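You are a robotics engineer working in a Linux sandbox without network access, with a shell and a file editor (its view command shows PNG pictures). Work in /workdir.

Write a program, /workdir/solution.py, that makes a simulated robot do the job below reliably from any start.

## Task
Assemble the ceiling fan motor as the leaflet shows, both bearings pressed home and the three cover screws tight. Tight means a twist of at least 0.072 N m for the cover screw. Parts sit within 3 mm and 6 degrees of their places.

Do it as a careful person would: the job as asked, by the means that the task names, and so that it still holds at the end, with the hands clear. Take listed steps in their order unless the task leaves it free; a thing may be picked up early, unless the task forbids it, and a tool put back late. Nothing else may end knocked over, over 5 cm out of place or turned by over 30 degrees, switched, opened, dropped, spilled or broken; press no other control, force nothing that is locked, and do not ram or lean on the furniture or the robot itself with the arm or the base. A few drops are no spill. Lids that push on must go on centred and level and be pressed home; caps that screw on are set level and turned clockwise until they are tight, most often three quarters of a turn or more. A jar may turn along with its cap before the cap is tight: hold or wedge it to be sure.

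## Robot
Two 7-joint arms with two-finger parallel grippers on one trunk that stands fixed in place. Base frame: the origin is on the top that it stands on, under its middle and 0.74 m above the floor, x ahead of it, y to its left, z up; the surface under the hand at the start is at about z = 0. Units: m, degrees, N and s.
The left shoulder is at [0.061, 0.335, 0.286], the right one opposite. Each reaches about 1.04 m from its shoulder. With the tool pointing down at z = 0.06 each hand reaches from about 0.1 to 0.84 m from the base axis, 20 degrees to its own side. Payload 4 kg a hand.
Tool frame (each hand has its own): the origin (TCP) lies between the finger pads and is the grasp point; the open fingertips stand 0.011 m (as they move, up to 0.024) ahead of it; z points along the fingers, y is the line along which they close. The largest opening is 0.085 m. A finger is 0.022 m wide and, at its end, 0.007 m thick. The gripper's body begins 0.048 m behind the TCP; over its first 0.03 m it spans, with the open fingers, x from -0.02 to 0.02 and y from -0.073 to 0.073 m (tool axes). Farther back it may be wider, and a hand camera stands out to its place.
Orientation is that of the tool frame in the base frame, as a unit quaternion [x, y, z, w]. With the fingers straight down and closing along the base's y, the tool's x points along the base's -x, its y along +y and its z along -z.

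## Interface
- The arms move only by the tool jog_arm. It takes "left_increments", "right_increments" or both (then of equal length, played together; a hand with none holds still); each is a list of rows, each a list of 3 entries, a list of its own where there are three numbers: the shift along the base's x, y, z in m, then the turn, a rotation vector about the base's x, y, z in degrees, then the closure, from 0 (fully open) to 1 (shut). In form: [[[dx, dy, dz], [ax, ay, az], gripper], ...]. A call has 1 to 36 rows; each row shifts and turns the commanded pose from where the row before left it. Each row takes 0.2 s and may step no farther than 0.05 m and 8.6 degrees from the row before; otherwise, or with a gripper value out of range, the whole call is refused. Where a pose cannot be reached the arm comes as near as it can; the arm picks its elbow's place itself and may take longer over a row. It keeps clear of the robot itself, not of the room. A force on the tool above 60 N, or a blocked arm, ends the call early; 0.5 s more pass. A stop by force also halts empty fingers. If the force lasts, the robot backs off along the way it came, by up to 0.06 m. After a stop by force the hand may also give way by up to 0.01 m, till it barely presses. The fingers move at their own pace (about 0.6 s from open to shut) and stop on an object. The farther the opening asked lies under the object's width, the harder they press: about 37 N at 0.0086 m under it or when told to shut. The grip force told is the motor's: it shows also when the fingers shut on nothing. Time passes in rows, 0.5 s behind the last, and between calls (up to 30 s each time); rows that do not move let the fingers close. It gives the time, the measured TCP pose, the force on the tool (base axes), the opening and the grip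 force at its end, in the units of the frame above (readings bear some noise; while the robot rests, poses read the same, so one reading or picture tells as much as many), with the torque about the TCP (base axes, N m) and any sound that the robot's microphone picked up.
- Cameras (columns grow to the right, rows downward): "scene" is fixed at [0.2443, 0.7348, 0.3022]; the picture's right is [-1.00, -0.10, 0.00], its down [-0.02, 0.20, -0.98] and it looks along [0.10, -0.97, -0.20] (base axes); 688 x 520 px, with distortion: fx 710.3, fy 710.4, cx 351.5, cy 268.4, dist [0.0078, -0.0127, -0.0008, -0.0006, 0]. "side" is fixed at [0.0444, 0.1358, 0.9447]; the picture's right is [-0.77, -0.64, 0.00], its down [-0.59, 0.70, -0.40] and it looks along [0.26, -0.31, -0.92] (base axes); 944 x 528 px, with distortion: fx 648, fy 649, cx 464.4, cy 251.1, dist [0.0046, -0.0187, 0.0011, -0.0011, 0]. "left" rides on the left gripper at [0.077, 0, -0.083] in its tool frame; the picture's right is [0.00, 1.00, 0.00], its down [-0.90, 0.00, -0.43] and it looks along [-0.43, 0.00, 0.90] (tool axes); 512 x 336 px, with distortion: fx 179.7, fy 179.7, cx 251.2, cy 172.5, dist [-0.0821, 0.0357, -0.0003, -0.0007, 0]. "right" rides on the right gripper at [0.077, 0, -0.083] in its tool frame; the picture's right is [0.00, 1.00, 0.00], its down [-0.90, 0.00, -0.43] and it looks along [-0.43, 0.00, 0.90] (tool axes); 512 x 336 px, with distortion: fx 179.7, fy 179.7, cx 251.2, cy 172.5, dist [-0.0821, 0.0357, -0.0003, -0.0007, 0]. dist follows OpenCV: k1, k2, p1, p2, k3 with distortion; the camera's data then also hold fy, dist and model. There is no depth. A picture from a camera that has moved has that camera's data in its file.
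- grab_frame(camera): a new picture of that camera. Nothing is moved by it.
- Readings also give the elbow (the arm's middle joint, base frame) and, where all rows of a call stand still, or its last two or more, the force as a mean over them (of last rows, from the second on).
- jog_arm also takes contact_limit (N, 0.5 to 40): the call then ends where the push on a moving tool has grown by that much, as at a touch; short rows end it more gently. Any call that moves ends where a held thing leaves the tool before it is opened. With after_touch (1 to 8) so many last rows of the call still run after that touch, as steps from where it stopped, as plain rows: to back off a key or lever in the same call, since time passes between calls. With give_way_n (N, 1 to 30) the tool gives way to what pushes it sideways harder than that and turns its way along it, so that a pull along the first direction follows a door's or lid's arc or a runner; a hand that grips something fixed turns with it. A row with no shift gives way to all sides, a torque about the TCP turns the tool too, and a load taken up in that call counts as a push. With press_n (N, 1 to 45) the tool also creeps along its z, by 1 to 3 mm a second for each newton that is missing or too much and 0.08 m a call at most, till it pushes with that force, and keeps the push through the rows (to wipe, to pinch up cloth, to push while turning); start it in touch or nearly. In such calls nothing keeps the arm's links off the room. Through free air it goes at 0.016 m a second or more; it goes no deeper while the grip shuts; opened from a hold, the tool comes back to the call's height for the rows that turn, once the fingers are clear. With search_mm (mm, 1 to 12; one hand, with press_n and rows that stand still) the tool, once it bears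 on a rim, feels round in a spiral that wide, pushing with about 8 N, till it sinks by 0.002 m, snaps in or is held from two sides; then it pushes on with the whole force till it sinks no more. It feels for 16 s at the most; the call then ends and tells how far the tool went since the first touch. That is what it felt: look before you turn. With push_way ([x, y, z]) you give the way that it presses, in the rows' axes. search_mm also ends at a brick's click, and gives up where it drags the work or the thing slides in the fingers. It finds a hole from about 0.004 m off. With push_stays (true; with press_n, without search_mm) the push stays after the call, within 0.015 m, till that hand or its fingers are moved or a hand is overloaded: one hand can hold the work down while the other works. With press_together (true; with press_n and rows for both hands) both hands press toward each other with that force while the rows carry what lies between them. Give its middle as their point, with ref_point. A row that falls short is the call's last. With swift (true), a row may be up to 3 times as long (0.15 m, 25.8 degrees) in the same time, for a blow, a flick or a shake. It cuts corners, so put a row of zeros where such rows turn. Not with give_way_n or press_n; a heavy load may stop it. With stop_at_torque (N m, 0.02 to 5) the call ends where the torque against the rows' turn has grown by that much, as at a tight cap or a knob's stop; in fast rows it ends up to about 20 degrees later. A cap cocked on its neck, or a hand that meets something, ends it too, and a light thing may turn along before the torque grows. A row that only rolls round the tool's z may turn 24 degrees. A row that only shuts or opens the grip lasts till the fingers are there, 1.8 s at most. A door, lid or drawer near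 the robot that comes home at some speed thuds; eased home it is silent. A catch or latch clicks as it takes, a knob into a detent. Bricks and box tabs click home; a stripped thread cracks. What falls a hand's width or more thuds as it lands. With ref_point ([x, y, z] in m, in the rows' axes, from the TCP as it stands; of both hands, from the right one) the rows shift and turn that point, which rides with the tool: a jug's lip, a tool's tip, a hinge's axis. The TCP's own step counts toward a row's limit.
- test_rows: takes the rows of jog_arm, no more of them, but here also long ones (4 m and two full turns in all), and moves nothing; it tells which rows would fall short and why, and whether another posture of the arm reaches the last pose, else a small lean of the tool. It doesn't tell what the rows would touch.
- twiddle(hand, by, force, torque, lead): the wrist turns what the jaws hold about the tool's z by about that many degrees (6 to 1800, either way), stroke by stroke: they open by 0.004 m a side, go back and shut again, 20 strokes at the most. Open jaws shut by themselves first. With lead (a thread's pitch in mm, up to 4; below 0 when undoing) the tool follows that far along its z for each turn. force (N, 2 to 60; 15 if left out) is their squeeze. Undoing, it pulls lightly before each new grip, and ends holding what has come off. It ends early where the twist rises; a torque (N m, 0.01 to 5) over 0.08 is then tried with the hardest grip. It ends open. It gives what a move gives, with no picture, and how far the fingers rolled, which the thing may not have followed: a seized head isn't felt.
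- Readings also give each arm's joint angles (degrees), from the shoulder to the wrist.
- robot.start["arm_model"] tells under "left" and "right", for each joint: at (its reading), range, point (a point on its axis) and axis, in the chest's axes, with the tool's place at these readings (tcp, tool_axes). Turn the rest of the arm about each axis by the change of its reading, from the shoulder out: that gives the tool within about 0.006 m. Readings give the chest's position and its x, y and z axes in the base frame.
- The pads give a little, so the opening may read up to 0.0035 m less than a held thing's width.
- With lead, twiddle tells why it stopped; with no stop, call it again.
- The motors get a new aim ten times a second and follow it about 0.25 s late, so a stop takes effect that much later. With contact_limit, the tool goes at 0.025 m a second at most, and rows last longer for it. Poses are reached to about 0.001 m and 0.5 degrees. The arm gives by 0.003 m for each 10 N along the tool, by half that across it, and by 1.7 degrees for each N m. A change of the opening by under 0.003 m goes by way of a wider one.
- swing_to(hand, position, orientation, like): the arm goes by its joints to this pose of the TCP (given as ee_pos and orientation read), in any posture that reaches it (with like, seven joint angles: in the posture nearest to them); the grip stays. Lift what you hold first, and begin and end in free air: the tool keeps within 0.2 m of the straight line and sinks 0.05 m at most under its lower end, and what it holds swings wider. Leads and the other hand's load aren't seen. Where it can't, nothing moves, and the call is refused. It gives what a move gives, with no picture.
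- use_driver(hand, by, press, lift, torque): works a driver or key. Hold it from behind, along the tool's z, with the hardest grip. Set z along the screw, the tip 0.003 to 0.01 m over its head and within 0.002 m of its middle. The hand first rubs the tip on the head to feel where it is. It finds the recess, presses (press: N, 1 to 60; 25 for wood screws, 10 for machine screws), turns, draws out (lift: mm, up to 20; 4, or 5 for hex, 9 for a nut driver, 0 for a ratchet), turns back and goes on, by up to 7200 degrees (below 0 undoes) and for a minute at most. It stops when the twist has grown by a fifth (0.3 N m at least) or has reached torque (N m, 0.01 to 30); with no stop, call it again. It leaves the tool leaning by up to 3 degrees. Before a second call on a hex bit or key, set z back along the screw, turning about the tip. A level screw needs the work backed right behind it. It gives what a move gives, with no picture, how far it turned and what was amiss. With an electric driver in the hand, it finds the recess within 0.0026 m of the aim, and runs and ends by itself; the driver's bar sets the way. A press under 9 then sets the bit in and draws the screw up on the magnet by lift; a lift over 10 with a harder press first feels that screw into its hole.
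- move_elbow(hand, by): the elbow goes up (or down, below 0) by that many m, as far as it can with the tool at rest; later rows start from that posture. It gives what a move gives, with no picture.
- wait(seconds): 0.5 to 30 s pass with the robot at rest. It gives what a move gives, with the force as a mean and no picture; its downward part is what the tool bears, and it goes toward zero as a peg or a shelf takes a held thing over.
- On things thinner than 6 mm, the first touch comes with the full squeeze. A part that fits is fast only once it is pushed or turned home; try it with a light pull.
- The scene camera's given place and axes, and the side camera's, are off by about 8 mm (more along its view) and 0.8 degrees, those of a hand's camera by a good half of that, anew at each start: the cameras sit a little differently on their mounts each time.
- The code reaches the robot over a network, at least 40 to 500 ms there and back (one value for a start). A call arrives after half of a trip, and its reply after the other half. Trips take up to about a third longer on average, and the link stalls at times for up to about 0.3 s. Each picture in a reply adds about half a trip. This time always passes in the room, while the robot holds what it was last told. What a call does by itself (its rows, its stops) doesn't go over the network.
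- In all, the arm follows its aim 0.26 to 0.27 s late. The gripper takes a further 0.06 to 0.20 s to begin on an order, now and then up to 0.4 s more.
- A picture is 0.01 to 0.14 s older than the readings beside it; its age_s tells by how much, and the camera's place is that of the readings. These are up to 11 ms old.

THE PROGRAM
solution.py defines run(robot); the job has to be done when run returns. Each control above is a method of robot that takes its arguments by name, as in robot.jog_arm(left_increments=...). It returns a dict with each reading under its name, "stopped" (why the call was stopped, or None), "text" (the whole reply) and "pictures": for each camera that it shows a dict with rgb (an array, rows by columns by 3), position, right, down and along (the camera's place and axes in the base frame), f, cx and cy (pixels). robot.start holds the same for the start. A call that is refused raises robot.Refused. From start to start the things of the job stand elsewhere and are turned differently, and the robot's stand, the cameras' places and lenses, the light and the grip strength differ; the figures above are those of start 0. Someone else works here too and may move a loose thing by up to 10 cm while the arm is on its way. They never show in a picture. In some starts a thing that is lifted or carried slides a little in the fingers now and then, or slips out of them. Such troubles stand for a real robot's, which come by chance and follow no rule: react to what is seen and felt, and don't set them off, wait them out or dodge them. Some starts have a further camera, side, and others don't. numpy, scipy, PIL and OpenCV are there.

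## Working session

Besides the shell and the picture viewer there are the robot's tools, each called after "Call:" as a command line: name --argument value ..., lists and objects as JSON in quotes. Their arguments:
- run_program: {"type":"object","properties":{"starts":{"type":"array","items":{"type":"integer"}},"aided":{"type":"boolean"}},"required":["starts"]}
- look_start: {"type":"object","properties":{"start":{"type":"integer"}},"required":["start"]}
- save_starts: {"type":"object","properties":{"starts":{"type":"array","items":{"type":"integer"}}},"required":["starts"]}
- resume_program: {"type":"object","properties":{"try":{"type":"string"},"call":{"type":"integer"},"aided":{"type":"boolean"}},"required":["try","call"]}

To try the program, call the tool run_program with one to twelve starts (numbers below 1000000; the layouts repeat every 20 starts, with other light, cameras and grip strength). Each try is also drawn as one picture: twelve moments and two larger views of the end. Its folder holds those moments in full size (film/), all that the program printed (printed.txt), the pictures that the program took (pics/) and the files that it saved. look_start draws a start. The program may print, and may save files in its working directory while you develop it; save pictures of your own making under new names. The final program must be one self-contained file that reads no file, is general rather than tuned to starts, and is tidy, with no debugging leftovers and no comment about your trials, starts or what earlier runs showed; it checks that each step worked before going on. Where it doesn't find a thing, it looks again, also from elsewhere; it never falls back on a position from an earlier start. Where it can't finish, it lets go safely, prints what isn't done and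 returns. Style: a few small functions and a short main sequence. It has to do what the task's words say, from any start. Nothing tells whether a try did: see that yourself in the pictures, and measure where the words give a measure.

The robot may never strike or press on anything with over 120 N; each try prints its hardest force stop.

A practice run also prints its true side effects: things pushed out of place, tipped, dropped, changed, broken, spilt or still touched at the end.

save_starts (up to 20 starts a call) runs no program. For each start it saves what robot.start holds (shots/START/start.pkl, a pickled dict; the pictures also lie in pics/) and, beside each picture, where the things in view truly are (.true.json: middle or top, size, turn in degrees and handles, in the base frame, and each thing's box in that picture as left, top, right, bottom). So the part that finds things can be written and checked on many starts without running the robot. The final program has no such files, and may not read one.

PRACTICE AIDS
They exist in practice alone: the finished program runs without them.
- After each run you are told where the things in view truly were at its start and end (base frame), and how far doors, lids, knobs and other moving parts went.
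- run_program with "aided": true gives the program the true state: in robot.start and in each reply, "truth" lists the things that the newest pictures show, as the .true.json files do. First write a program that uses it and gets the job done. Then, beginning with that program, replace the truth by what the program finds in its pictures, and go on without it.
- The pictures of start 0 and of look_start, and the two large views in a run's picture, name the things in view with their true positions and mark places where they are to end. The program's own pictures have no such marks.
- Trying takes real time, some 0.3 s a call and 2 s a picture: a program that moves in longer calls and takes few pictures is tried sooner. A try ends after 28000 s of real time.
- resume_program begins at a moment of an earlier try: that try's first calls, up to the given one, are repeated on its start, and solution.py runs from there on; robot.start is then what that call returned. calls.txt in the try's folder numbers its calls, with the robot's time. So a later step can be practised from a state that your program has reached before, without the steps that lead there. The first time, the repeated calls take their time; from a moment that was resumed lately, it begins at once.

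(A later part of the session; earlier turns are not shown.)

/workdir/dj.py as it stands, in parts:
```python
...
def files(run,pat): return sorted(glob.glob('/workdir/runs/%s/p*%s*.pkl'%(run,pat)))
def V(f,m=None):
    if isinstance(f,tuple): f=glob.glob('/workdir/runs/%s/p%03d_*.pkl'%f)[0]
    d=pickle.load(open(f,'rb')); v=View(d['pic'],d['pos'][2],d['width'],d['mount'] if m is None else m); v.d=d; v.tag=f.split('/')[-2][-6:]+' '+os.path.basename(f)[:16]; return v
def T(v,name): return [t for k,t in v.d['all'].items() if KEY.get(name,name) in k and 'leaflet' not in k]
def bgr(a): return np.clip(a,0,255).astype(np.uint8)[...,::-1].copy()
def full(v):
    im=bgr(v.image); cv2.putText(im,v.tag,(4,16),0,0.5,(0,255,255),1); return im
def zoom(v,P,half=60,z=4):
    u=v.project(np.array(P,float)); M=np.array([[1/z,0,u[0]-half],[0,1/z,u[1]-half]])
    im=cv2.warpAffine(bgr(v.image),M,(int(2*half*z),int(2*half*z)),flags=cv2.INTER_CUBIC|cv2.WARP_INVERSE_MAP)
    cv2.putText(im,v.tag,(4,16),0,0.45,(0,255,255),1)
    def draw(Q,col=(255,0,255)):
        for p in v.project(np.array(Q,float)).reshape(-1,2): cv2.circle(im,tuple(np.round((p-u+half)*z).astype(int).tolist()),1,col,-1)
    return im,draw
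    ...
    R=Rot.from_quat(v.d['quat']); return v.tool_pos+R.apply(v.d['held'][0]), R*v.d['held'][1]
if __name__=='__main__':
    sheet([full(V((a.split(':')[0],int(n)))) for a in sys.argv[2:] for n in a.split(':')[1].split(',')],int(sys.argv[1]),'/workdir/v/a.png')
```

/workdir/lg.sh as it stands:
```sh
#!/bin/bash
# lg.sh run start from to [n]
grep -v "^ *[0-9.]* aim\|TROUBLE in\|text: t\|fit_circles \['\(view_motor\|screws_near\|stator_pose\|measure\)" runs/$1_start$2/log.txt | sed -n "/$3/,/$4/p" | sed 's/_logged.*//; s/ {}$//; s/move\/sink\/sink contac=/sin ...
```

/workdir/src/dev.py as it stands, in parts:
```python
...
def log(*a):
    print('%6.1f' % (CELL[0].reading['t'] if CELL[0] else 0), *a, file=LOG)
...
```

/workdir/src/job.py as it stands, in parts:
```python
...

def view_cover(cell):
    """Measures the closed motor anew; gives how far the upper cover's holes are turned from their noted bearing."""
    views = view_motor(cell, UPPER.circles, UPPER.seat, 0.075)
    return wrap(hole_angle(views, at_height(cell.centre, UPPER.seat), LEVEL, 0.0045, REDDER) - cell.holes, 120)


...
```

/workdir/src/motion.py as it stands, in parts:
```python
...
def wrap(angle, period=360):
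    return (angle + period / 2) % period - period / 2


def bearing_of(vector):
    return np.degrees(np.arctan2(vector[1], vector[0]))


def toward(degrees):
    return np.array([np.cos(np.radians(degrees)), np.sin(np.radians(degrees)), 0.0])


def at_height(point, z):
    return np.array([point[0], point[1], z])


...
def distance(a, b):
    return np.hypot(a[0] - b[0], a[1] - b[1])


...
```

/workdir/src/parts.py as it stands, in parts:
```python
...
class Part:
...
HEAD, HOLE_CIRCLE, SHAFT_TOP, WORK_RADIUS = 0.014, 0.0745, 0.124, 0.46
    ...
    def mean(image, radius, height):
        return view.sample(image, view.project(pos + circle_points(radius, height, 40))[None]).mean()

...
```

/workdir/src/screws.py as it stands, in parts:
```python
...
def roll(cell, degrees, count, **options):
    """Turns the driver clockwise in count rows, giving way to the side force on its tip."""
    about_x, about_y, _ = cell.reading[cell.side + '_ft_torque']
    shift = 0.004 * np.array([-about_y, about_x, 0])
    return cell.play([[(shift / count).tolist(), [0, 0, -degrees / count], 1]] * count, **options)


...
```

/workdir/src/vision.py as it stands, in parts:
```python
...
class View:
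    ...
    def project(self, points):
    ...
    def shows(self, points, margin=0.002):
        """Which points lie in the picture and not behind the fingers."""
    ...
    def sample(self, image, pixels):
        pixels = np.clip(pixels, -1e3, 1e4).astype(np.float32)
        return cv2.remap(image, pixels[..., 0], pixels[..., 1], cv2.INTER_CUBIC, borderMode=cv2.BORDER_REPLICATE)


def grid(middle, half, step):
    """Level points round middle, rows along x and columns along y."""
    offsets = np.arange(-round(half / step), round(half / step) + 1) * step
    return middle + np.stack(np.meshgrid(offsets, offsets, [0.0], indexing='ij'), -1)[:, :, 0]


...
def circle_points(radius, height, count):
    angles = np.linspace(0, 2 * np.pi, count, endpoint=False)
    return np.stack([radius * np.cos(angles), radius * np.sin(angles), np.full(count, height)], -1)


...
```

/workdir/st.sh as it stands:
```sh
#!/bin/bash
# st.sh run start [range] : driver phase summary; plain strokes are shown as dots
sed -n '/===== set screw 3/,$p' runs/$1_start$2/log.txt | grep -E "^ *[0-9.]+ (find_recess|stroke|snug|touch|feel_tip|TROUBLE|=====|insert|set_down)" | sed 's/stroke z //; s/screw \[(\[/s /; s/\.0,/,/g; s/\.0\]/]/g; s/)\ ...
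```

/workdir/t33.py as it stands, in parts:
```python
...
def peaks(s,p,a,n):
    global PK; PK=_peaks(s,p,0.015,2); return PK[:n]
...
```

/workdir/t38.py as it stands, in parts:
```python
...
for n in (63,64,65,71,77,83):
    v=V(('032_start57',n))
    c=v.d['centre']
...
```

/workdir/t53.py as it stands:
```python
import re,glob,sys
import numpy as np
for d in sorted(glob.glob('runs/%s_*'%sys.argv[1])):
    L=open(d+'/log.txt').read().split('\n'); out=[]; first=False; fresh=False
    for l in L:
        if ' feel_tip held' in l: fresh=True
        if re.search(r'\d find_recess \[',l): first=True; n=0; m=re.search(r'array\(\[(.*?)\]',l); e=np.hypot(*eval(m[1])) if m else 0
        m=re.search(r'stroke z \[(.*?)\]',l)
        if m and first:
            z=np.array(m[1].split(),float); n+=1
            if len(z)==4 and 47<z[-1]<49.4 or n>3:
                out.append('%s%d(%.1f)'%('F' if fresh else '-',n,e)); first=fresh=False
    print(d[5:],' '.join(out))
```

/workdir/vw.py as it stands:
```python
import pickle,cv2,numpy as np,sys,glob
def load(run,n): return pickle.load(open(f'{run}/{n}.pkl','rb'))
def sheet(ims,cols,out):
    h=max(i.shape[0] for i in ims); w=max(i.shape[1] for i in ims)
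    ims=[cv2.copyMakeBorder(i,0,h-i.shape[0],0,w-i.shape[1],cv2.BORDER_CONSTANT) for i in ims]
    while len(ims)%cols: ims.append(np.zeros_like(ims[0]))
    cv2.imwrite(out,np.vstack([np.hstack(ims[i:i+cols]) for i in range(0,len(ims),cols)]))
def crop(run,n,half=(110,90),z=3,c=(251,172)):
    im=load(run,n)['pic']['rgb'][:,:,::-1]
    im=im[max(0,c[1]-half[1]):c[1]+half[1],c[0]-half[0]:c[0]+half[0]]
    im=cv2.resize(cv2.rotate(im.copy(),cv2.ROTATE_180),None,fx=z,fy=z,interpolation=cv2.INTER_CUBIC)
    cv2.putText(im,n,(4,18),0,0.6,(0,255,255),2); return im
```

```bash
cd /workdir && ./lg.sh 035 103 "===== fit the upper" "NEVER" 60 200 | sed 's/ T \[[^]]*\]//'
```

```text
 551.4 ===== fit the upper cover True None call 435 real 762
 556.8 #438 p054_kit_views_set_screw
 563.6 #441 p055_kit_views_set_screw
 566.7 #444 p056_kit_views_set_screw
 566.7 spot_near ['find_screw'] 0.149 [ 4.  -3.3]
 566.7 fit_circles ['find_screw'] shift [-0.1 -0.2  0. ] tilt 0.0 q 1.00
 566.7 find_screw [ 0.5944 -0.163   0.033 ] 
 579.8 close_on screw miss [ 0.1 -0.4  0.5] w 0.0088 grip 33.3
 582.9 pinch_screw held [ 7.2  0.  36.1] w 0.0088
 582.9 #462 travel/carry/set_screw  [0.5521, -0.2481, 0.2096] F [-0.1, -1.6, -0.3] w 0.0 row 9: the held thing left the tool
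 598.8 #470 p057_kit_views_find_stray_recover_screw_set_s
 605.7 #473 p058_kit_views_find_stray_recover_screw_set_s
 608.9 #476 p059_kit_views_find_stray_recover_screw_set_s
 608.9 find_stray [145, 39, 41] []
 619.2 #484 sink 3 [0.5948, -0.1633, 0.0657] F [-0.2, -0.1, 0.9] w 0.0299 row 12: touch
 625.2 grab TROUBLE the fingers did not get the stray screw w 0.0001
 635.6 #498 sink 3 [0.5944, -0.1637, 0.0656] F [-0.2, -1.0, 1.0] w 0.0302 row 12: touch
 641.5 grab TROUBLE the fingers did not get the stray screw w 0.0
 641.5 recover_screw TROUBLE the fingers did not get the stray screw w 0.0
 654.8 #509 p060_kit_views_find_stray_recover_screw_set_s
 661.5 #512 p061_kit_views_find_stray_recover_screw_set_s
 664.7 #515 p062_kit_views_find_stray_recover_screw_set_s
 664.7 find_stray [145, 39, 41] []
 677.8 #523 sink 3 [0.5945, -0.1619, 0.0649] F [0.3, -0.7, 1.6] w 0.0301 row 11: touch
 683.9 grab TROUBLE the fingers did not get the stray screw w 0.0
 694.4 #537 sink 3 [0.5945, -0.1618, 0.065] F [0.2, -0.4, 0.5] w 0.0301 row 11: touch
 700.2 grab TROUBLE the fingers did not get the stray screw w 0.0
 700.2 recover_screw TROUBLE the fingers did not get the stray screw w 0.0
 712.4 #548 p063_kit_views_find_stray_recover_screw_set_s
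 719.4 #551 p064_kit_views_find_stray_recover_screw_set_s
 722.5 #554 p065_kit_views_find_stray_recover_screw_set_s
 722.5 find_stray [145, 39, 41] []
 733.0 #562 sink 3 [0.5947, -0.1635, 0.0656] F [-0.5, 0.3, -0.2] w 0.03 row 11: touch
 739.0 grab TROUBLE the fingers did not get the stray screw w 0.0002
 749.5 #576 sink 3 [0.5939, -0.1628, 0.0657] F [0.2, 0.2, 0.8] w 0.0302 row 11: touch
 755.4 grab TROUBLE the fingers did not get the stray screw w 0.0001
 755.4 recover_screw TROUBLE the fingers did not get the stray screw w 0.0001
 768.5 #587 p066_kit_views_find_stray_recover_screw_set_s
 775.4 #590 p067_kit_views_find_stray_recover_screw_set_s
 778.5 #593 p068_kit_views_find_stray_recover_screw_set_s
 778.5 find_stray [145, 39, 41] []
 791.4 #601 sink 3 [0.5948, -0.1629, 0.0648] F [-0.2, -0.4, 0.8] w 0.0302 row 12: touch
 797.4 grab TROUBLE the fingers did not get the stray screw w 0.0
 808.0 #615 sink 3 [0.5946, -0.1632, 0.0649] F [-0.1, -0.2, 0.4] w 0.03 row 12: touch
 813.9 grab TROUBLE the fingers did not get the stray screw w 0.0002
 813.9 recover_screw TROUBLE the fingers did not get the stray screw w 0.0002
 826.7 #626 p069_kit_views_find_stray_recover_screw_set_s
 833.7 #629 p070_kit_views_find_stray_recover_screw_set_s
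 836.8 #632 p071_kit_views_find_stray_recover_screw_set_s
 836.8 find_stray [145, 39, 41] []
 849.7 #640 sink 3 [0.5951, -0.1634, 0.0649] F [-1.1, -0.9, 0.8] w 0.0297 row 12: touch
 855.6 grab TROUBLE the fingers did not get the stray screw w 0.0
 865.5 #653 sink 3 [0.5949, -0.1622, 0.0646] F [-0.9, -0.7, 0.8] w 0.0301 row 12: touch
 871.5 grab TROUBLE the fingers did not get the stray screw w 0.0
 871.5 recover_screw TROUBLE the fingers did not get the stray screw w 0.0
 886.7 #664 p072_kit_views_find_stray_recover_screw_set_s
 893.6 #667 p073_kit_views_find_stray_recover_screw_set_s
 896.9 #670 p074_kit_views_find_stray_recover_screw_set_s
 896.9 find_stray [145, 39, 41] []
 909.6 #678 sink 3 [0.5942, -0.1626, 0.0648] F [0.2, -0.2, 0.9] w 0.0299 row 12: touch
```

```bash
cd /workdir && python - <<'E'
from dj import *
ims=[]
for n in (54,57,55,58,56,59):
    v=V(('035_start103',n)); ims.append(cv2.resize(full(v),None,fx=1.6,fy=1.6,interpolation=cv2.INTER_CUBIC))
sheet(ims,2,'/workdir/v/a.png')
E
```

```text
(no output)
```

View /workdir/v/a.png

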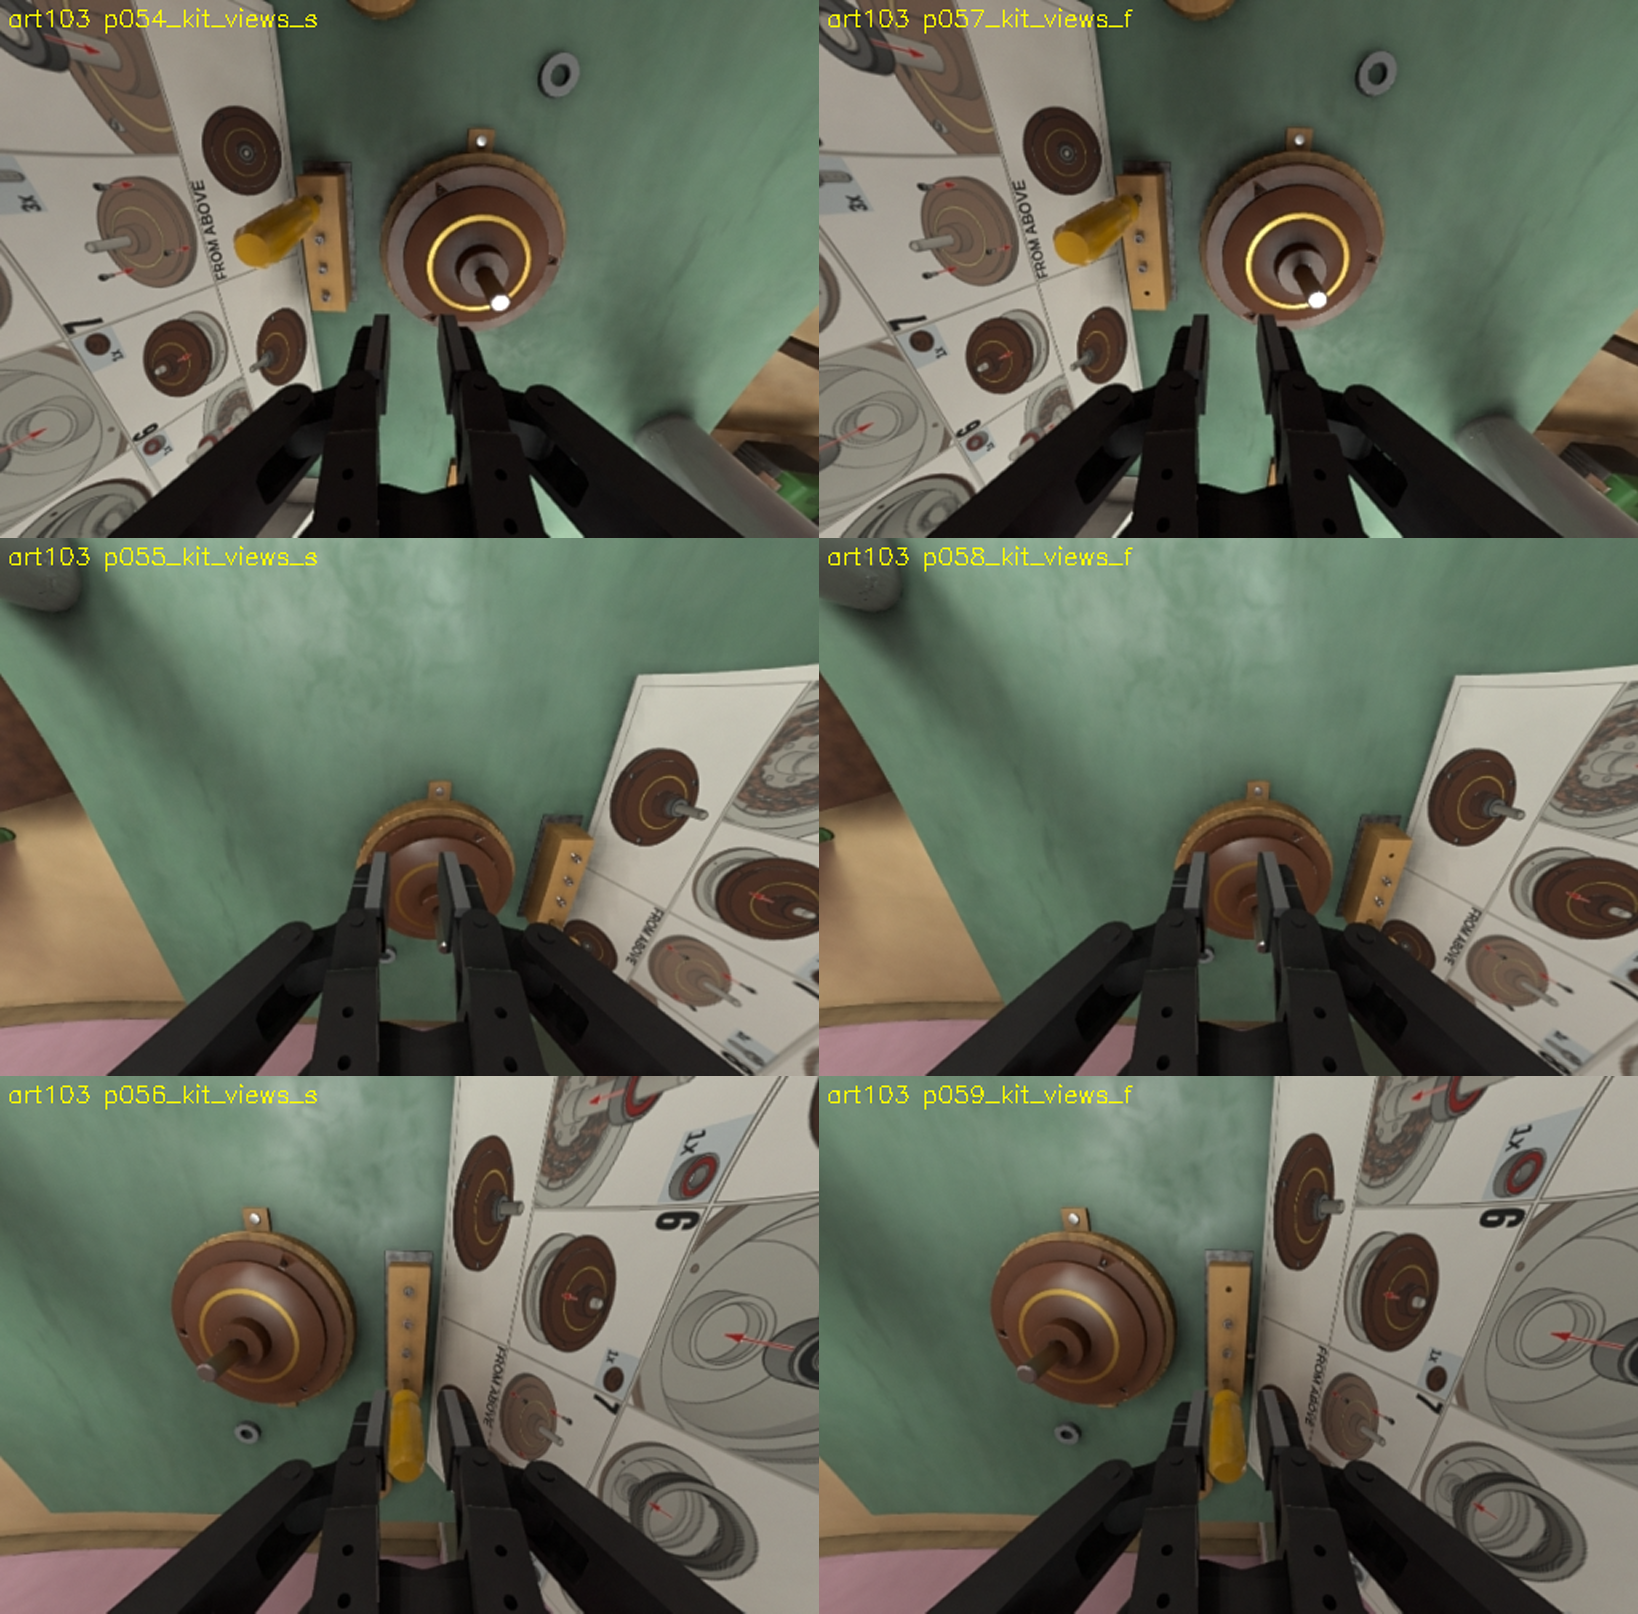

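```bash
cd /workdir && python - <<'E'
from dj import *
ims=[]
fs=files('035_start116','check_screw')
for f in fs:
    v=V(f); P=np.array([0.2855,-0.0775,0.0496]); im,draw=zoom(v,P,40,5); ims.append(im)
for f in files('035_start116','lay_out')[:6]:
    v=V(f); P=np.array([0.388,0.168,0.003]); im,draw=zoom(v,P,66.6,3); ims.append(im[:400,:400])
v=V(('035_start103',59)); c=v.d['centre']; k=v.d['kit']
im,draw=zoom(v,c+0.17*toward(k)-0.01*toward(k+90),33.3,6); ims.append(im[:400,:400])
ims=[cv2.resize(i,(400,400)) for i in ims]
sheet(ims,3,'/workdir/v/a.png')
E
grep "check_screw\|find_recess" runs/035_start*/log.txt | grep spot_near | awk '{print $4,$5}' | sort | awk '{a[$1]=a[$1]" "$2} END{for(k in a) print k,a[k]}'; grep "spot_near \['check_screw" runs/035_start116/log.txt
```

```text
['check_screw']  0.089 0.102 0.111 0.121 0.122 0.124 0.125 0.125 0.126 0.127 0.127 0.128 0.128 0.130 0.130 0.137 0.138 0.141 0.143 0.150 0.150 0.156 0.156 0.160 0.174 0.175 0.179 0.183 0.185
0.101  [-2.5
0.070  [-0.2
0.090  [
0.150  [-3.
0.160  [-0.7
0.151  [
0.133  [-1.5
0.115  [-0.5
0.170  [-1.5
0.161  [-4.
0.152  [-2. [0.7
0.143  [ [0.2
['find_recess']  0.128 0.138 0.151 0.154 0.154 0.155 0.158 0.160 0.161 0.164 0.165 0.166 0.169
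0.145  [-0.2
0.165  [-0.2
0.156  [ [-0.5
0.147  [
0.079  [-3.2
0.166  [
0.149  [-0.7
 537.5 spot_near ['check_screw'] 0.089 [ 2.5 -4.5]
1305.6 spot_near ['check_screw'] 0.090 [ 2.2 -5.5]
```

View /workdir/v/a.png

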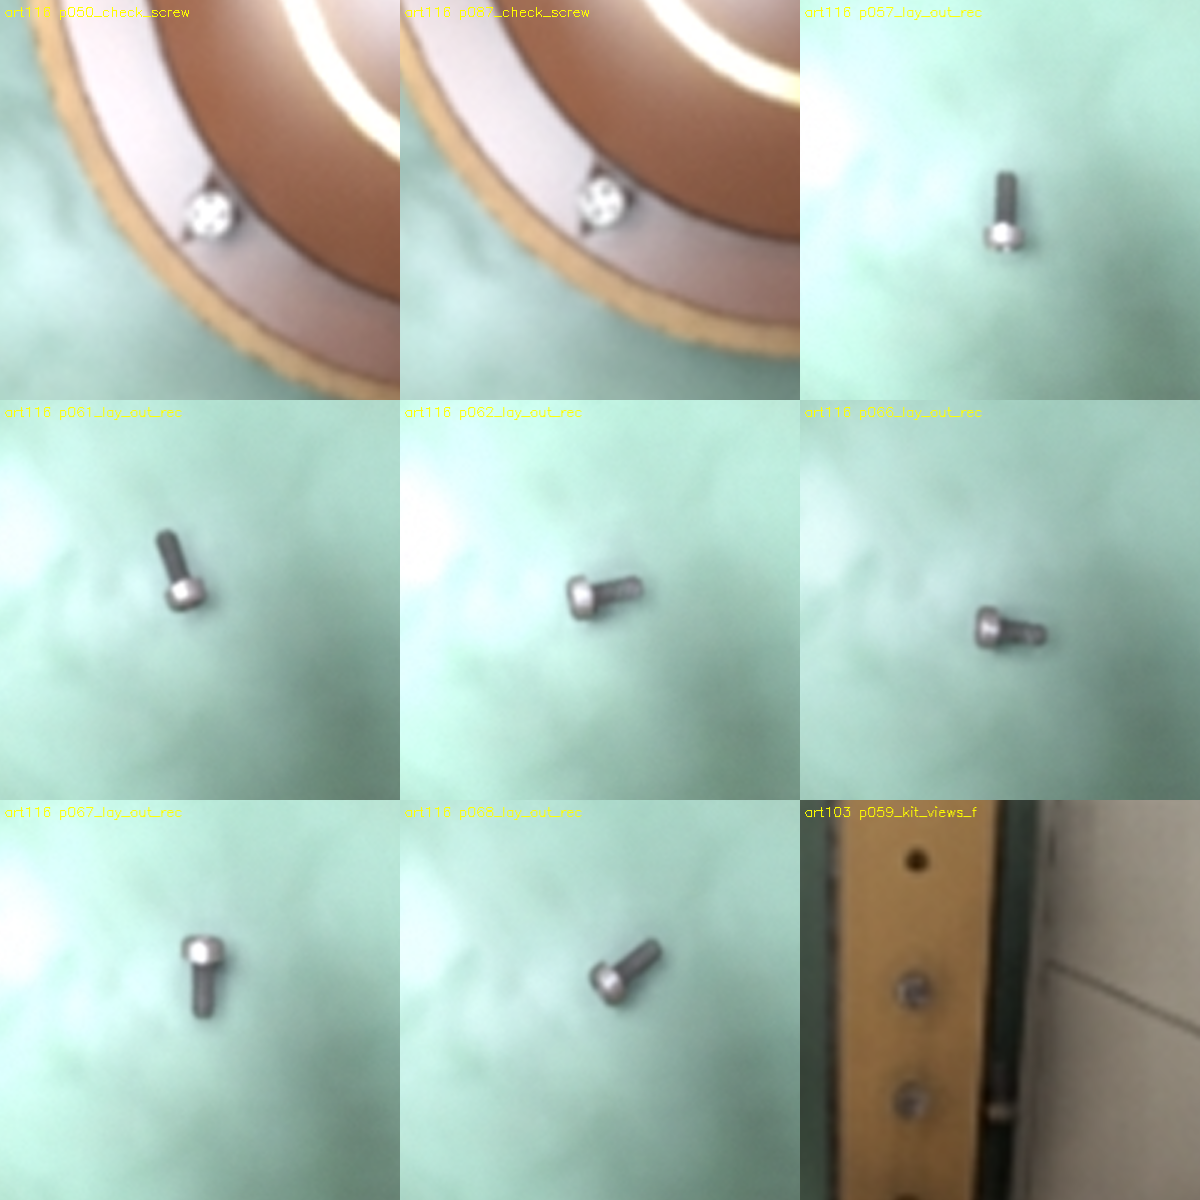

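```bash
cd /workdir && cat > t56.py <<'E'
from dj import *
import re
D=[]
for d in sorted(glob.glob('runs/03[235]_*')):
    L=open(d+'/log.txt').read()
    for m in re.finditer(r" p(\d\d\d)_(check_screw|find_recess)\S*\n.*?spot_near \S+ (\S+) \[(.*?)\]",L):
        v=V((d[5:],int(m[1]))); c=v.d['centre']
        sc=T(v,'screw')
        D.append(dict(run=d[5:],n=int(m[1]),kind=m[2],pale=float(m[3]),off=np.array(m[4].split(),float)/1000,true=[s['centre'] for s in sc],v=v))
for e in D:
    v=e['v']; c=v.d['centre']
    if e['kind']=='check_screw': g=v.tool_pos+v.tool_rot.apply([0.077,0,0.1])
    else: g=v.tool_pos+v.tool_rot.apply(v.d['held'][0]+[0.025,0,0])
    g=at_height(c,0.0496)+HOLE_CIRCLE*toward(bearing_of(g-c)); e['guess']=g
    e['true']=at_height(min(e['true'],key=lambda t:distance(t,g)),0.0496) if e['true'] else None
    v.classes={k:v.classes[k] for k in ('warmth','light','greenness')}
pickle.dump([{**e,'v':None} for e in D],open('heads.pkl','wb'))
print(len(D))
for kind in ('check_screw','find_recess'):
    ims=[]
    for e in D:
        if e['kind']!=kind: continue
        v=e['v']; pts=grid(e['guess'],0.012,0.00025)
        im=bgr(v.sample(v.image,v.project(pts))); ims.append(im[:96,:96])
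    sheet(ims,16,'/workdir/v/%s.png'%kind[0])
a,b=cv2.imread('v/c.png'),cv2.imread('v/f.png'); cv2.imwrite('v/a.png',np.vstack([a,b]))
E
python t56.py
```

```text
216
```

View /workdir/v/a.png

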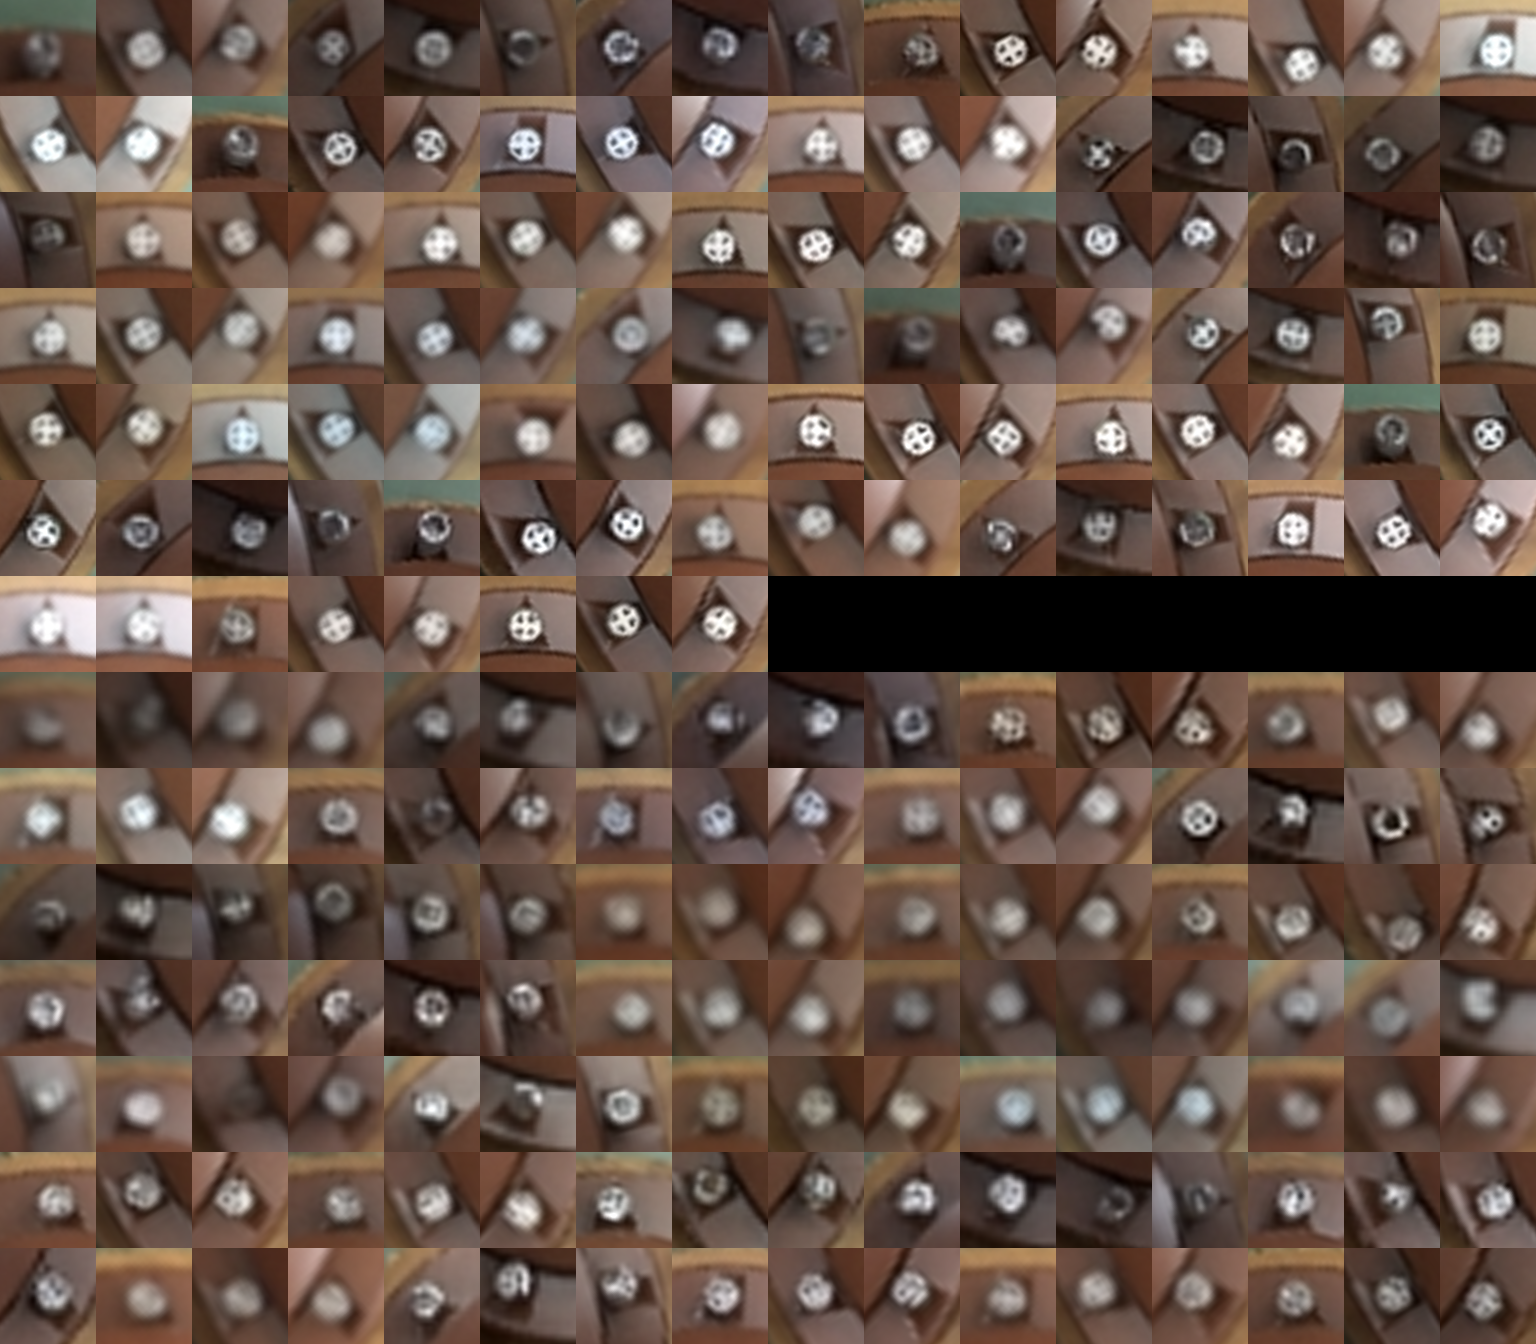

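```bash
cd /workdir && cat > t57.py <<'E'
from dj import *
D=pickle.load(open('heads.pkl','rb'))
P=[];N=[]
def patch(v,g):
    pts=grid(g,0.013,0.00025); px=v.project(pts)
    return dict(light=v.sample(v.classes['light'],px),warm=v.sample(v.classes['warmth'],px),rgb=v.sample(v.image,px),pts=pts)
for e in D:
    v=V((e['run'],e['n'])); P.append({**e,**patch(v,e['guess'])})
    if e['kind']=='check_screw':
        c=v.d['centre']; b=bearing_of(e['guess']-c); num=round(wrap(b-v.d['kit']-180)/120)%3
        for k in range(num+1,3):
            g=at_height(c,0.0496)+HOLE_CIRCLE*toward(b+120*(k-num))
            if v.shows(grid(g,0.01,0.005)).all(): N.append({**e,'kind':'other','guess':g,**patch(v,g)})
        if num==0:
            for f in files(e['run'],'kit_views_set')[:3]+files(e['run'],'view_cover')[-2:]:
                w=V(f)
                for k in range(3):
                    g=at_height(c,0.0496)+HOLE_CIRCLE*toward(b+120*k); s=w.eye-g
                    if w.shows(grid(g,0.01,0.005)).all() and s[2]/np.linalg.norm(s)>0.93: N.append({**e,'kind':'before','guess':g,**patch(w,g)})
pickle.dump((P,N),open('heads2.pkl','wb')); print(len(P),len(N))
sheet([bgr(n['rgb'])[4:100,4:100] for n in N[:160]],16,'/workdir/v/a.png')
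E
python t57.py
```

```text
216 207
```

View /workdir/v/a.png

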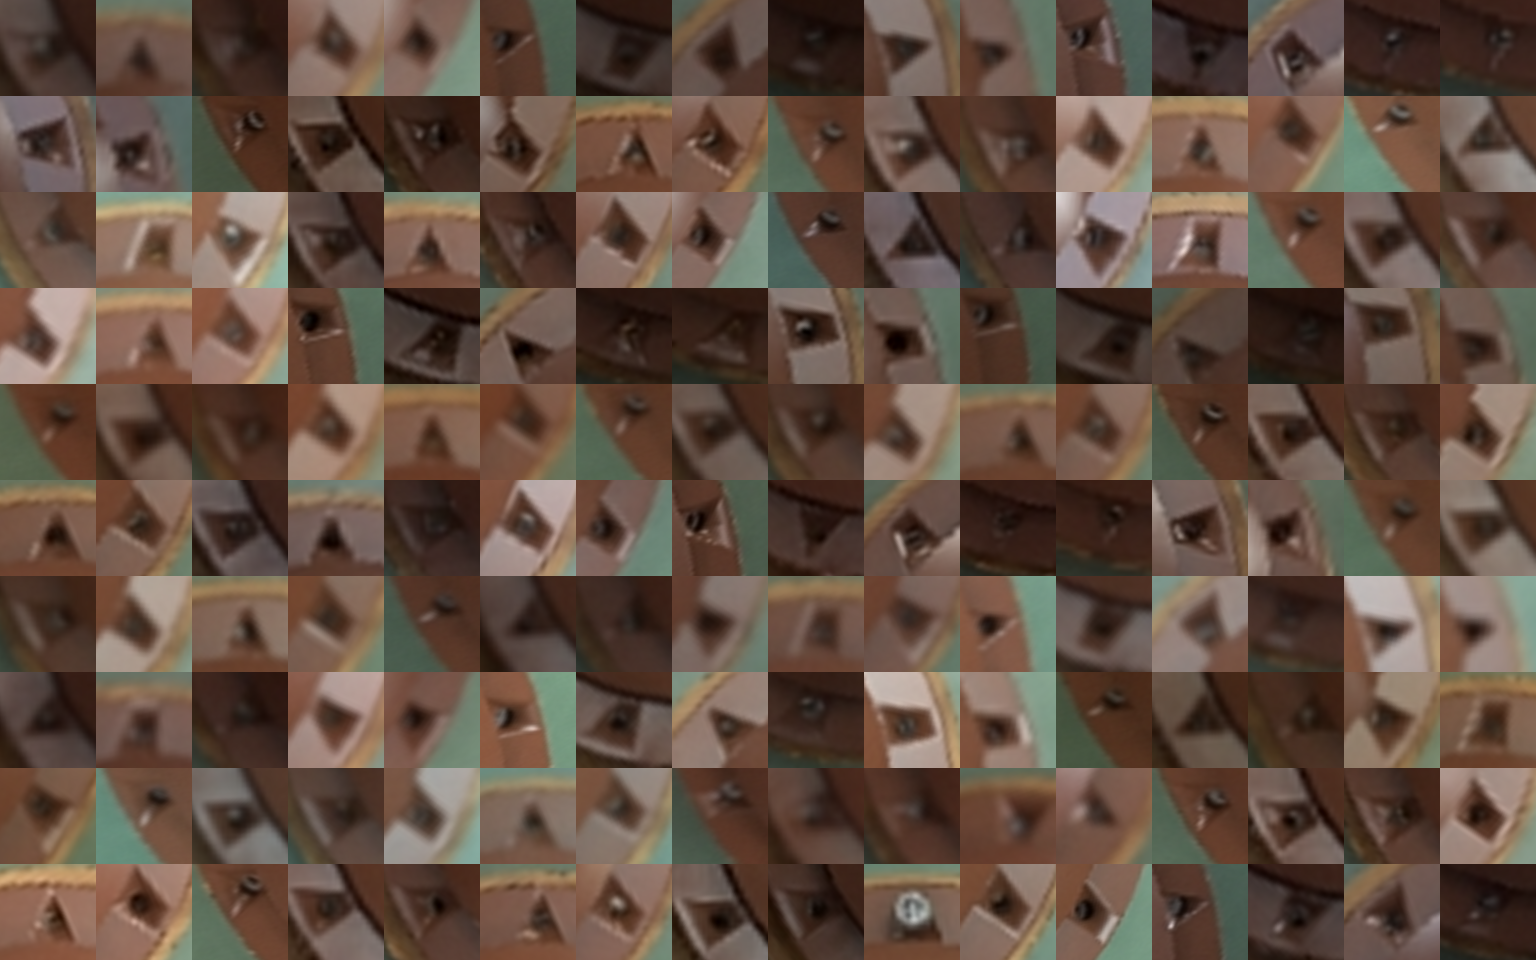

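```bash
cd /workdir && cat > t58.py <<'E'
from dj import *
P,N=pickle.load(open('heads2.pkl','rb')); del N[154]
def det(e,a,b,ri,ro,agg,sig=2,within=0.006):
    im=gaussian_filter(a*e['light']-b*e['warm'],sig)
    def ring(r): return np.array([np.roll(im,-np.round(p[:2]/0.00025).astype(int),(0,1)) for p in circle_points(r,0,16)])
    s=agg(ring(ri)-ring(ro)); s=np.where(np.linalg.norm(e['pts']-e['guess'],axis=-1)<within,s,-9)
    return peaks(s,e['pts'],0,1)[0]
def old(e):
    d=gaussian_filter(e['warm'],0.0025/0.00011)-gaussian_filter(e['warm'],10)
    return peaks(d*(np.linalg.norm(e['pts']-e['guess'],axis=-1)<0.006),e['pts'],0,1)[0]
def rep(name,f):
    out=name
    for kind in ('check_screw','find_recess'):
        R=[(e,*f(e)) for e in P if e['kind']==kind and not e['run'].endswith('32_start57')]
        err=np.sort([1000*distance(p,e['true']) for e,s,p in R if e['true'] is not None]); off=np.sort([1000*distance(p,e['guess']) for e,s,p in R])
        out+=' | %s s %s err med %.2f 90%% %.2f max %.1f off %.1f'%(kind[:4],np.round(np.sort([s for _,s,_ in R])[[0,1,5,50]],3),np.median(err),err[int(.9*len(err))],err[-1],off[-1])
    n=np.sort([f(e)[0] for e in N]); print(out,'| neg',np.round(n[[-1,-2,-5,-20]],3))
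if __name__=='__main__':
    rep('old',old)
    low=lambda d: np.sort(d,0)[:8].mean(0)
    ms=lambda d: d.mean(0)-d.std(0)
    ms5=lambda d: d.mean(0)-0.5*d.std(0)
    for an,agg in (('low',low),('ms5',ms5)):
        for a,b in ((1,0),(0,1),(1,1),(1,2),(0.3,1)):
            for ri,ro in ((0.003,0.0057),):
                rep('%s a%.1f b%.1f %.4f %.4f'%(an,a,b,ri,ro),lambda e:det(e,a,b,ri,ro,agg))
E
time python t58.py
```

```text
old | chec s [0.088 0.088 0.107 0.142] err med 0.74 90% 1.81 max 3.3 off 5.5 | find s [0.059 0.071 0.1   0.144] err med 1.02 90% 1.80 max 2.8 off 5.8 | neg [0.166 0.114 0.087 0.078]
low a1.0 b0.0 0.0030 0.0057 | chec s [0.021 0.077 0.162 0.564] err med 0.79 90% 1.31 max 1.6 off 4.2 | find s [0.036 0.148 0.238 0.509] err med 1.00 90% 1.72 max 5.2 off 6.0 | neg [0.38  0.283 0.207 0.108]
low a0.0 b1.0 0.0030 0.0057 | chec s [0.019 0.022 0.073 0.134] err med 0.69 90% 1.34 max 2.3 off 4.1 | find s [0.037 0.048 0.073 0.133] err med 0.89 90% 1.69 max 3.3 off 5.9 | neg [0.211 0.116 0.079 0.058]
low a1.0 b1.0 0.0030 0.0057 | chec s [0.086 0.157 0.256 0.716] err med 0.79 90% 1.30 max 1.5 off 4.2 | find s [0.066 0.195 0.341 0.665] err med 0.91 90% 1.72 max 4.9 off 6.0 | neg [0.611 0.38  0.272 0.158]
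low a1.0 b2.0 0.0030 0.0057 | chec s [0.152 0.17  0.394 0.842] err med 0.73 90% 1.37 max 1.5 off 4.4 | find s [0.096 0.244 0.46  0.809] err med 0.91 90% 1.72 max 4.7 off 6.0 | neg [0.843 0.469 0.336 0.204]
low a0.3 b1.0 0.0030 0.0057 | chec s [0.056 0.058 0.159 0.313] err med 0.79 90% 1.34 max 1.8 off 4.4 | find s [0.041 0.092 0.173 0.302] err med 0.91 90% 1.72 max 4.5 off 6.0 | neg [0.344 0.182 0.127 0.081]
ms5 a1.0 b0.0 0.0030 0.0057 | chec s [0.131 0.187 0.242 0.65 ] err med 0.73 90% 1.27 max 1.5 off 4.4 | find s [0.079 0.21  0.346 0.584] err med 0.88 90% 1.64 max 4.8 off 6.0 | neg [0.473 0.32  0.285 0.209]
ms5 a0.0 b1.0 0.0030 0.0057 | chec s [0.038 0.042 0.089 0.154] err med 0.69 90% 1.31 max 2.3 off 5.5 | find s [0.053 0.06  0.096 0.149] err med 0.89 90% 1.69 max 2.5 off 6.0 | neg [0.224 0.122 0.089 0.076]
ms5 a1.0 b1.0 0.0030 0.0057 | chec s [0.214 0.231 0.364 0.816] err med 0.68 90% 1.27 max 1.4 off 4.4 | find s [0.119 0.293 0.446 0.741] err med 0.88 90% 1.66 max 4.8 off 6.0 | neg [0.702 0.424 0.365 0.272]
ms5 a1.0 b2.0 0.0030 0.0057 | chec s [0.256 0.261 0.49  0.981] err med 0.64 90% 1.27 max 1.5 off 4.4 | find s [0.159 0.357 0.544 0.893] err med 0.87 90% 1.69 max 4.7 off 6.0 | neg [0.931 0.53  0.444 0.345]
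ms5 a0.3 b1.0 0.0030 0.0057 | chec s [0.087 0.087 0.201 0.359] err med 0.69 90% 1.27 max 1.8 off 4.4 | find s [0.065 0.131 0.203 0.336] err med 0.89 90% 1.69 max 4.5 off 6.0 | neg [0.37  0.201 0.166 0.13 ]
real	0m15.938s
user	0m13.717s
sys	0m2.402s
```

```bash
cd /workdir && cat > t59.py <<'E'
from t58 import *
ms5=lambda d: d.mean(0)-0.5*d.std(0)
f=lambda e:det(e,1,1.5,0.003,0.0057,ms5)
def tile(e):
    s,p=f(e); im=cv2.resize(bgr(e['rgb']),None,fx=1.5,fy=1.5); u=((p-e['pts'][0,0])/0.00025*1.5).astype(int)
    cv2.circle(im,(int(u[1]),int(u[0])),27,(0,255,0),1); cv2.putText(im,'%.2f %s'%(s,e['run'][-3:]),(2,14),0,0.5,(0,255,255),1); return im
A=sorted([e for e in P if e['kind']=='check_screw'],key=lambda e:f(e)[0])[:10]
B=sorted([e for e in P if e['kind']!='check_screw'],key=lambda e:f(e)[0])[:10]
C=sorted(N,key=lambda e:-f(e)[0])[:20]
E=sorted([e for e in P if e['true'] is not None],key=lambda e:-distance(f(e)[1],e['true']))[:10]
sheet([tile(e) for e in A+B+C+E],10,'/workdir/v/a.png')
E
python t59.py
```

```text
(no output)
```

View /workdir/v/a.png

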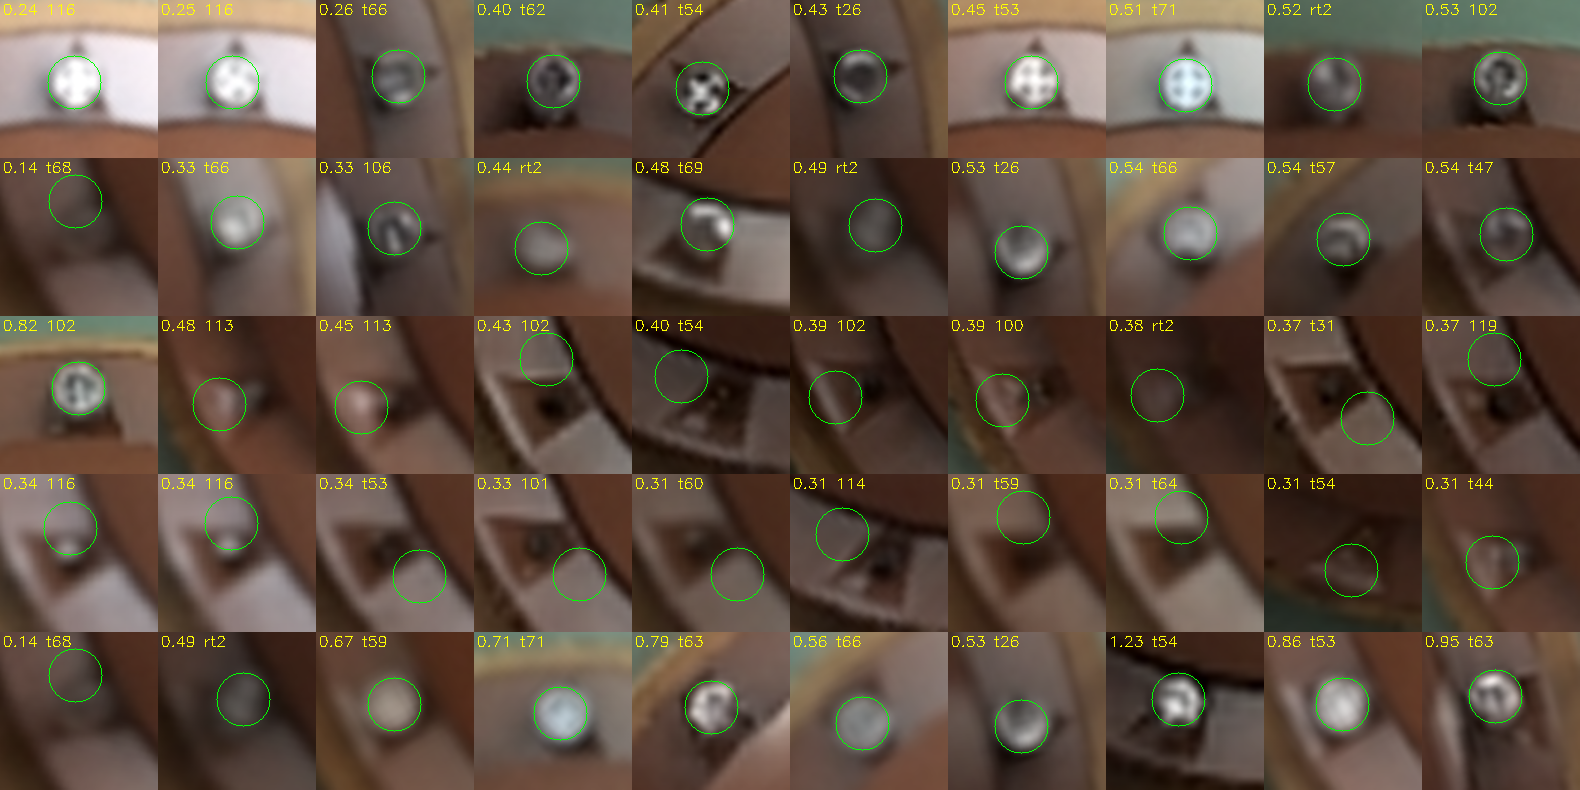

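```bash
cd /workdir && ./st.sh 035 106 1,22; echo; ./st.sh 035 107 1,22; python t53.py 035
```

```text
 644.2 ===== set screw 3 True None call 494 real 930
 681.8 touch -1.5
 684.3 feel_tip held [ -1. 0.4 130.2] w 0.0262 true mid []
 692.0 find_recess [ 0.4715 -0.3474 0.0496] holes 224.2 []
 711.0 [50.6 49.2 49. 48.6] off [0.3 0.2] tip [ -1. 0.4 130.2] 
48.3] 48. 47.4] 46.9] 
 815.2 [54.1] off [ 0.2 -0.2] tip [ -1.2 -0.1 130.2] 
 821.3 touch 6.4
 839.3 [47.6 46.6 46.3 46.2] off [-0.2 -0. ] tip [ -1.2 -0.1 136.6] 
 853.3 [50.1] off [0.1 0.6] tip [ -0.8 -0. 136.6] 
 858.9 touch 4.2
 876.8 [46. 45.8 45.6 45.4] off [ 0.3 -0.3] tip [ -0.8 -0. 140.8] 
44.7] 44.3] 
 940.6 [44.3 44.1] off [-0.2 -0. ] rose 1 tip [ -0.9 -0.1 140.8] 
 945.7 snug True T [-0.02, 0.16, 0.18] 
 948.1 ===== tighten screw 1 True None call 664 real 1600
 958.4 touch -0.1
 960.9 feel_tip held [ 0. -1.1 140.7] w 0.0252 true mid []
 965.2 find_recess [ 0.594 -0.3166 0.0496] holes 223.1 []
 978.0 [53.1 52.1] off [0. 0.1] tip [ 0. -1.1 140.7] 
 984.0 touch 3.4
1002.9 [48.9 48.5 48.3 47.9] off [ 1. -0.] tip [ 0. -1.1 144.1] 

 723.3 ===== set screw 3 True None call 490 real 976
 768.2 touch -1.6
 770.9 feel_tip held [ 0.5 -0.1 130.3] w 0.0259 true mid []
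 779.1 find_recess [ 0.2873 -0.3782 0.0496] holes 178.1 []
 795.8 [51.4 49.3 49. 48.7] off [ 0.9 -0.2] tip [ 0.5 -0.1 130.3] 
 811.9 [51.7 50.3] off [-0. -0.1] tip [ 0.1 -0.2 130.3] 
 818.4 touch 2.0
 839.1 [48.5 48.2 48. 47.8] off [-0.3 0.3] tip [ 0.1 -0.2 132.3] 
47.1] 46.9] 46.3] 45.8] 45.6] 
 964.4 touch -0.2
 989.6 [45.6 45.3 45.1 45. ] off [-0.1 0.5] tip [ 0.1 -0. 132.1] 
44.6] 
1025.1 [50.7] off [ 1.2 -1.4] tip [ 0.5 0.3 132.1] 
1031.2 touch 3.6
1046.8 [44.5 44.3 44.2] off [0.3 0.1] rose 1 tip [ 0.5 0.3 135.7] 
1051.3 snug True T [0.02, 0.02, 0.17] 
1053.8 ===== tighten screw 1 True None call 657 real 1680
1064.8 touch -0.1
1067.6 feel_tip held [ 0. -1.1 135.6] w 0.0250 true mid []
1073.0 find_recess [ 0.3971 -0.4438 0.0496] holes 179.2 []
1087.3 [52. 51.8] off [0.9 0.7] tip [ 0. -1.1 135.6] 
1094.1 touch 0.1
035_start100 F1(0.0) F2(0.0) F1(0.0)
035_start101 F1(0.0) F1(0.0) F1(0.0)
035_start102 F1(0.0) F2(0.0) F1(0.0)
035_start103 
035_start106 F1(0.0) F2(0.0) F4(0.0) F1(0.0)
035_start107 F1(0.0) F2(0.0) F1(0.0)
035_start113 F1(0.0) F1(0.0) F2(0.0)
035_start114 F1(0.0) F1(0.0) F1(0.0)
035_start115 F1(0.0) F1(0.0) F1(0.0)
035_start116 
035_start118 F1(0.0) F1(0.0) F1(0.0)
035_start119 F1(0.0) F1(0.0) F1(0.0)
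```

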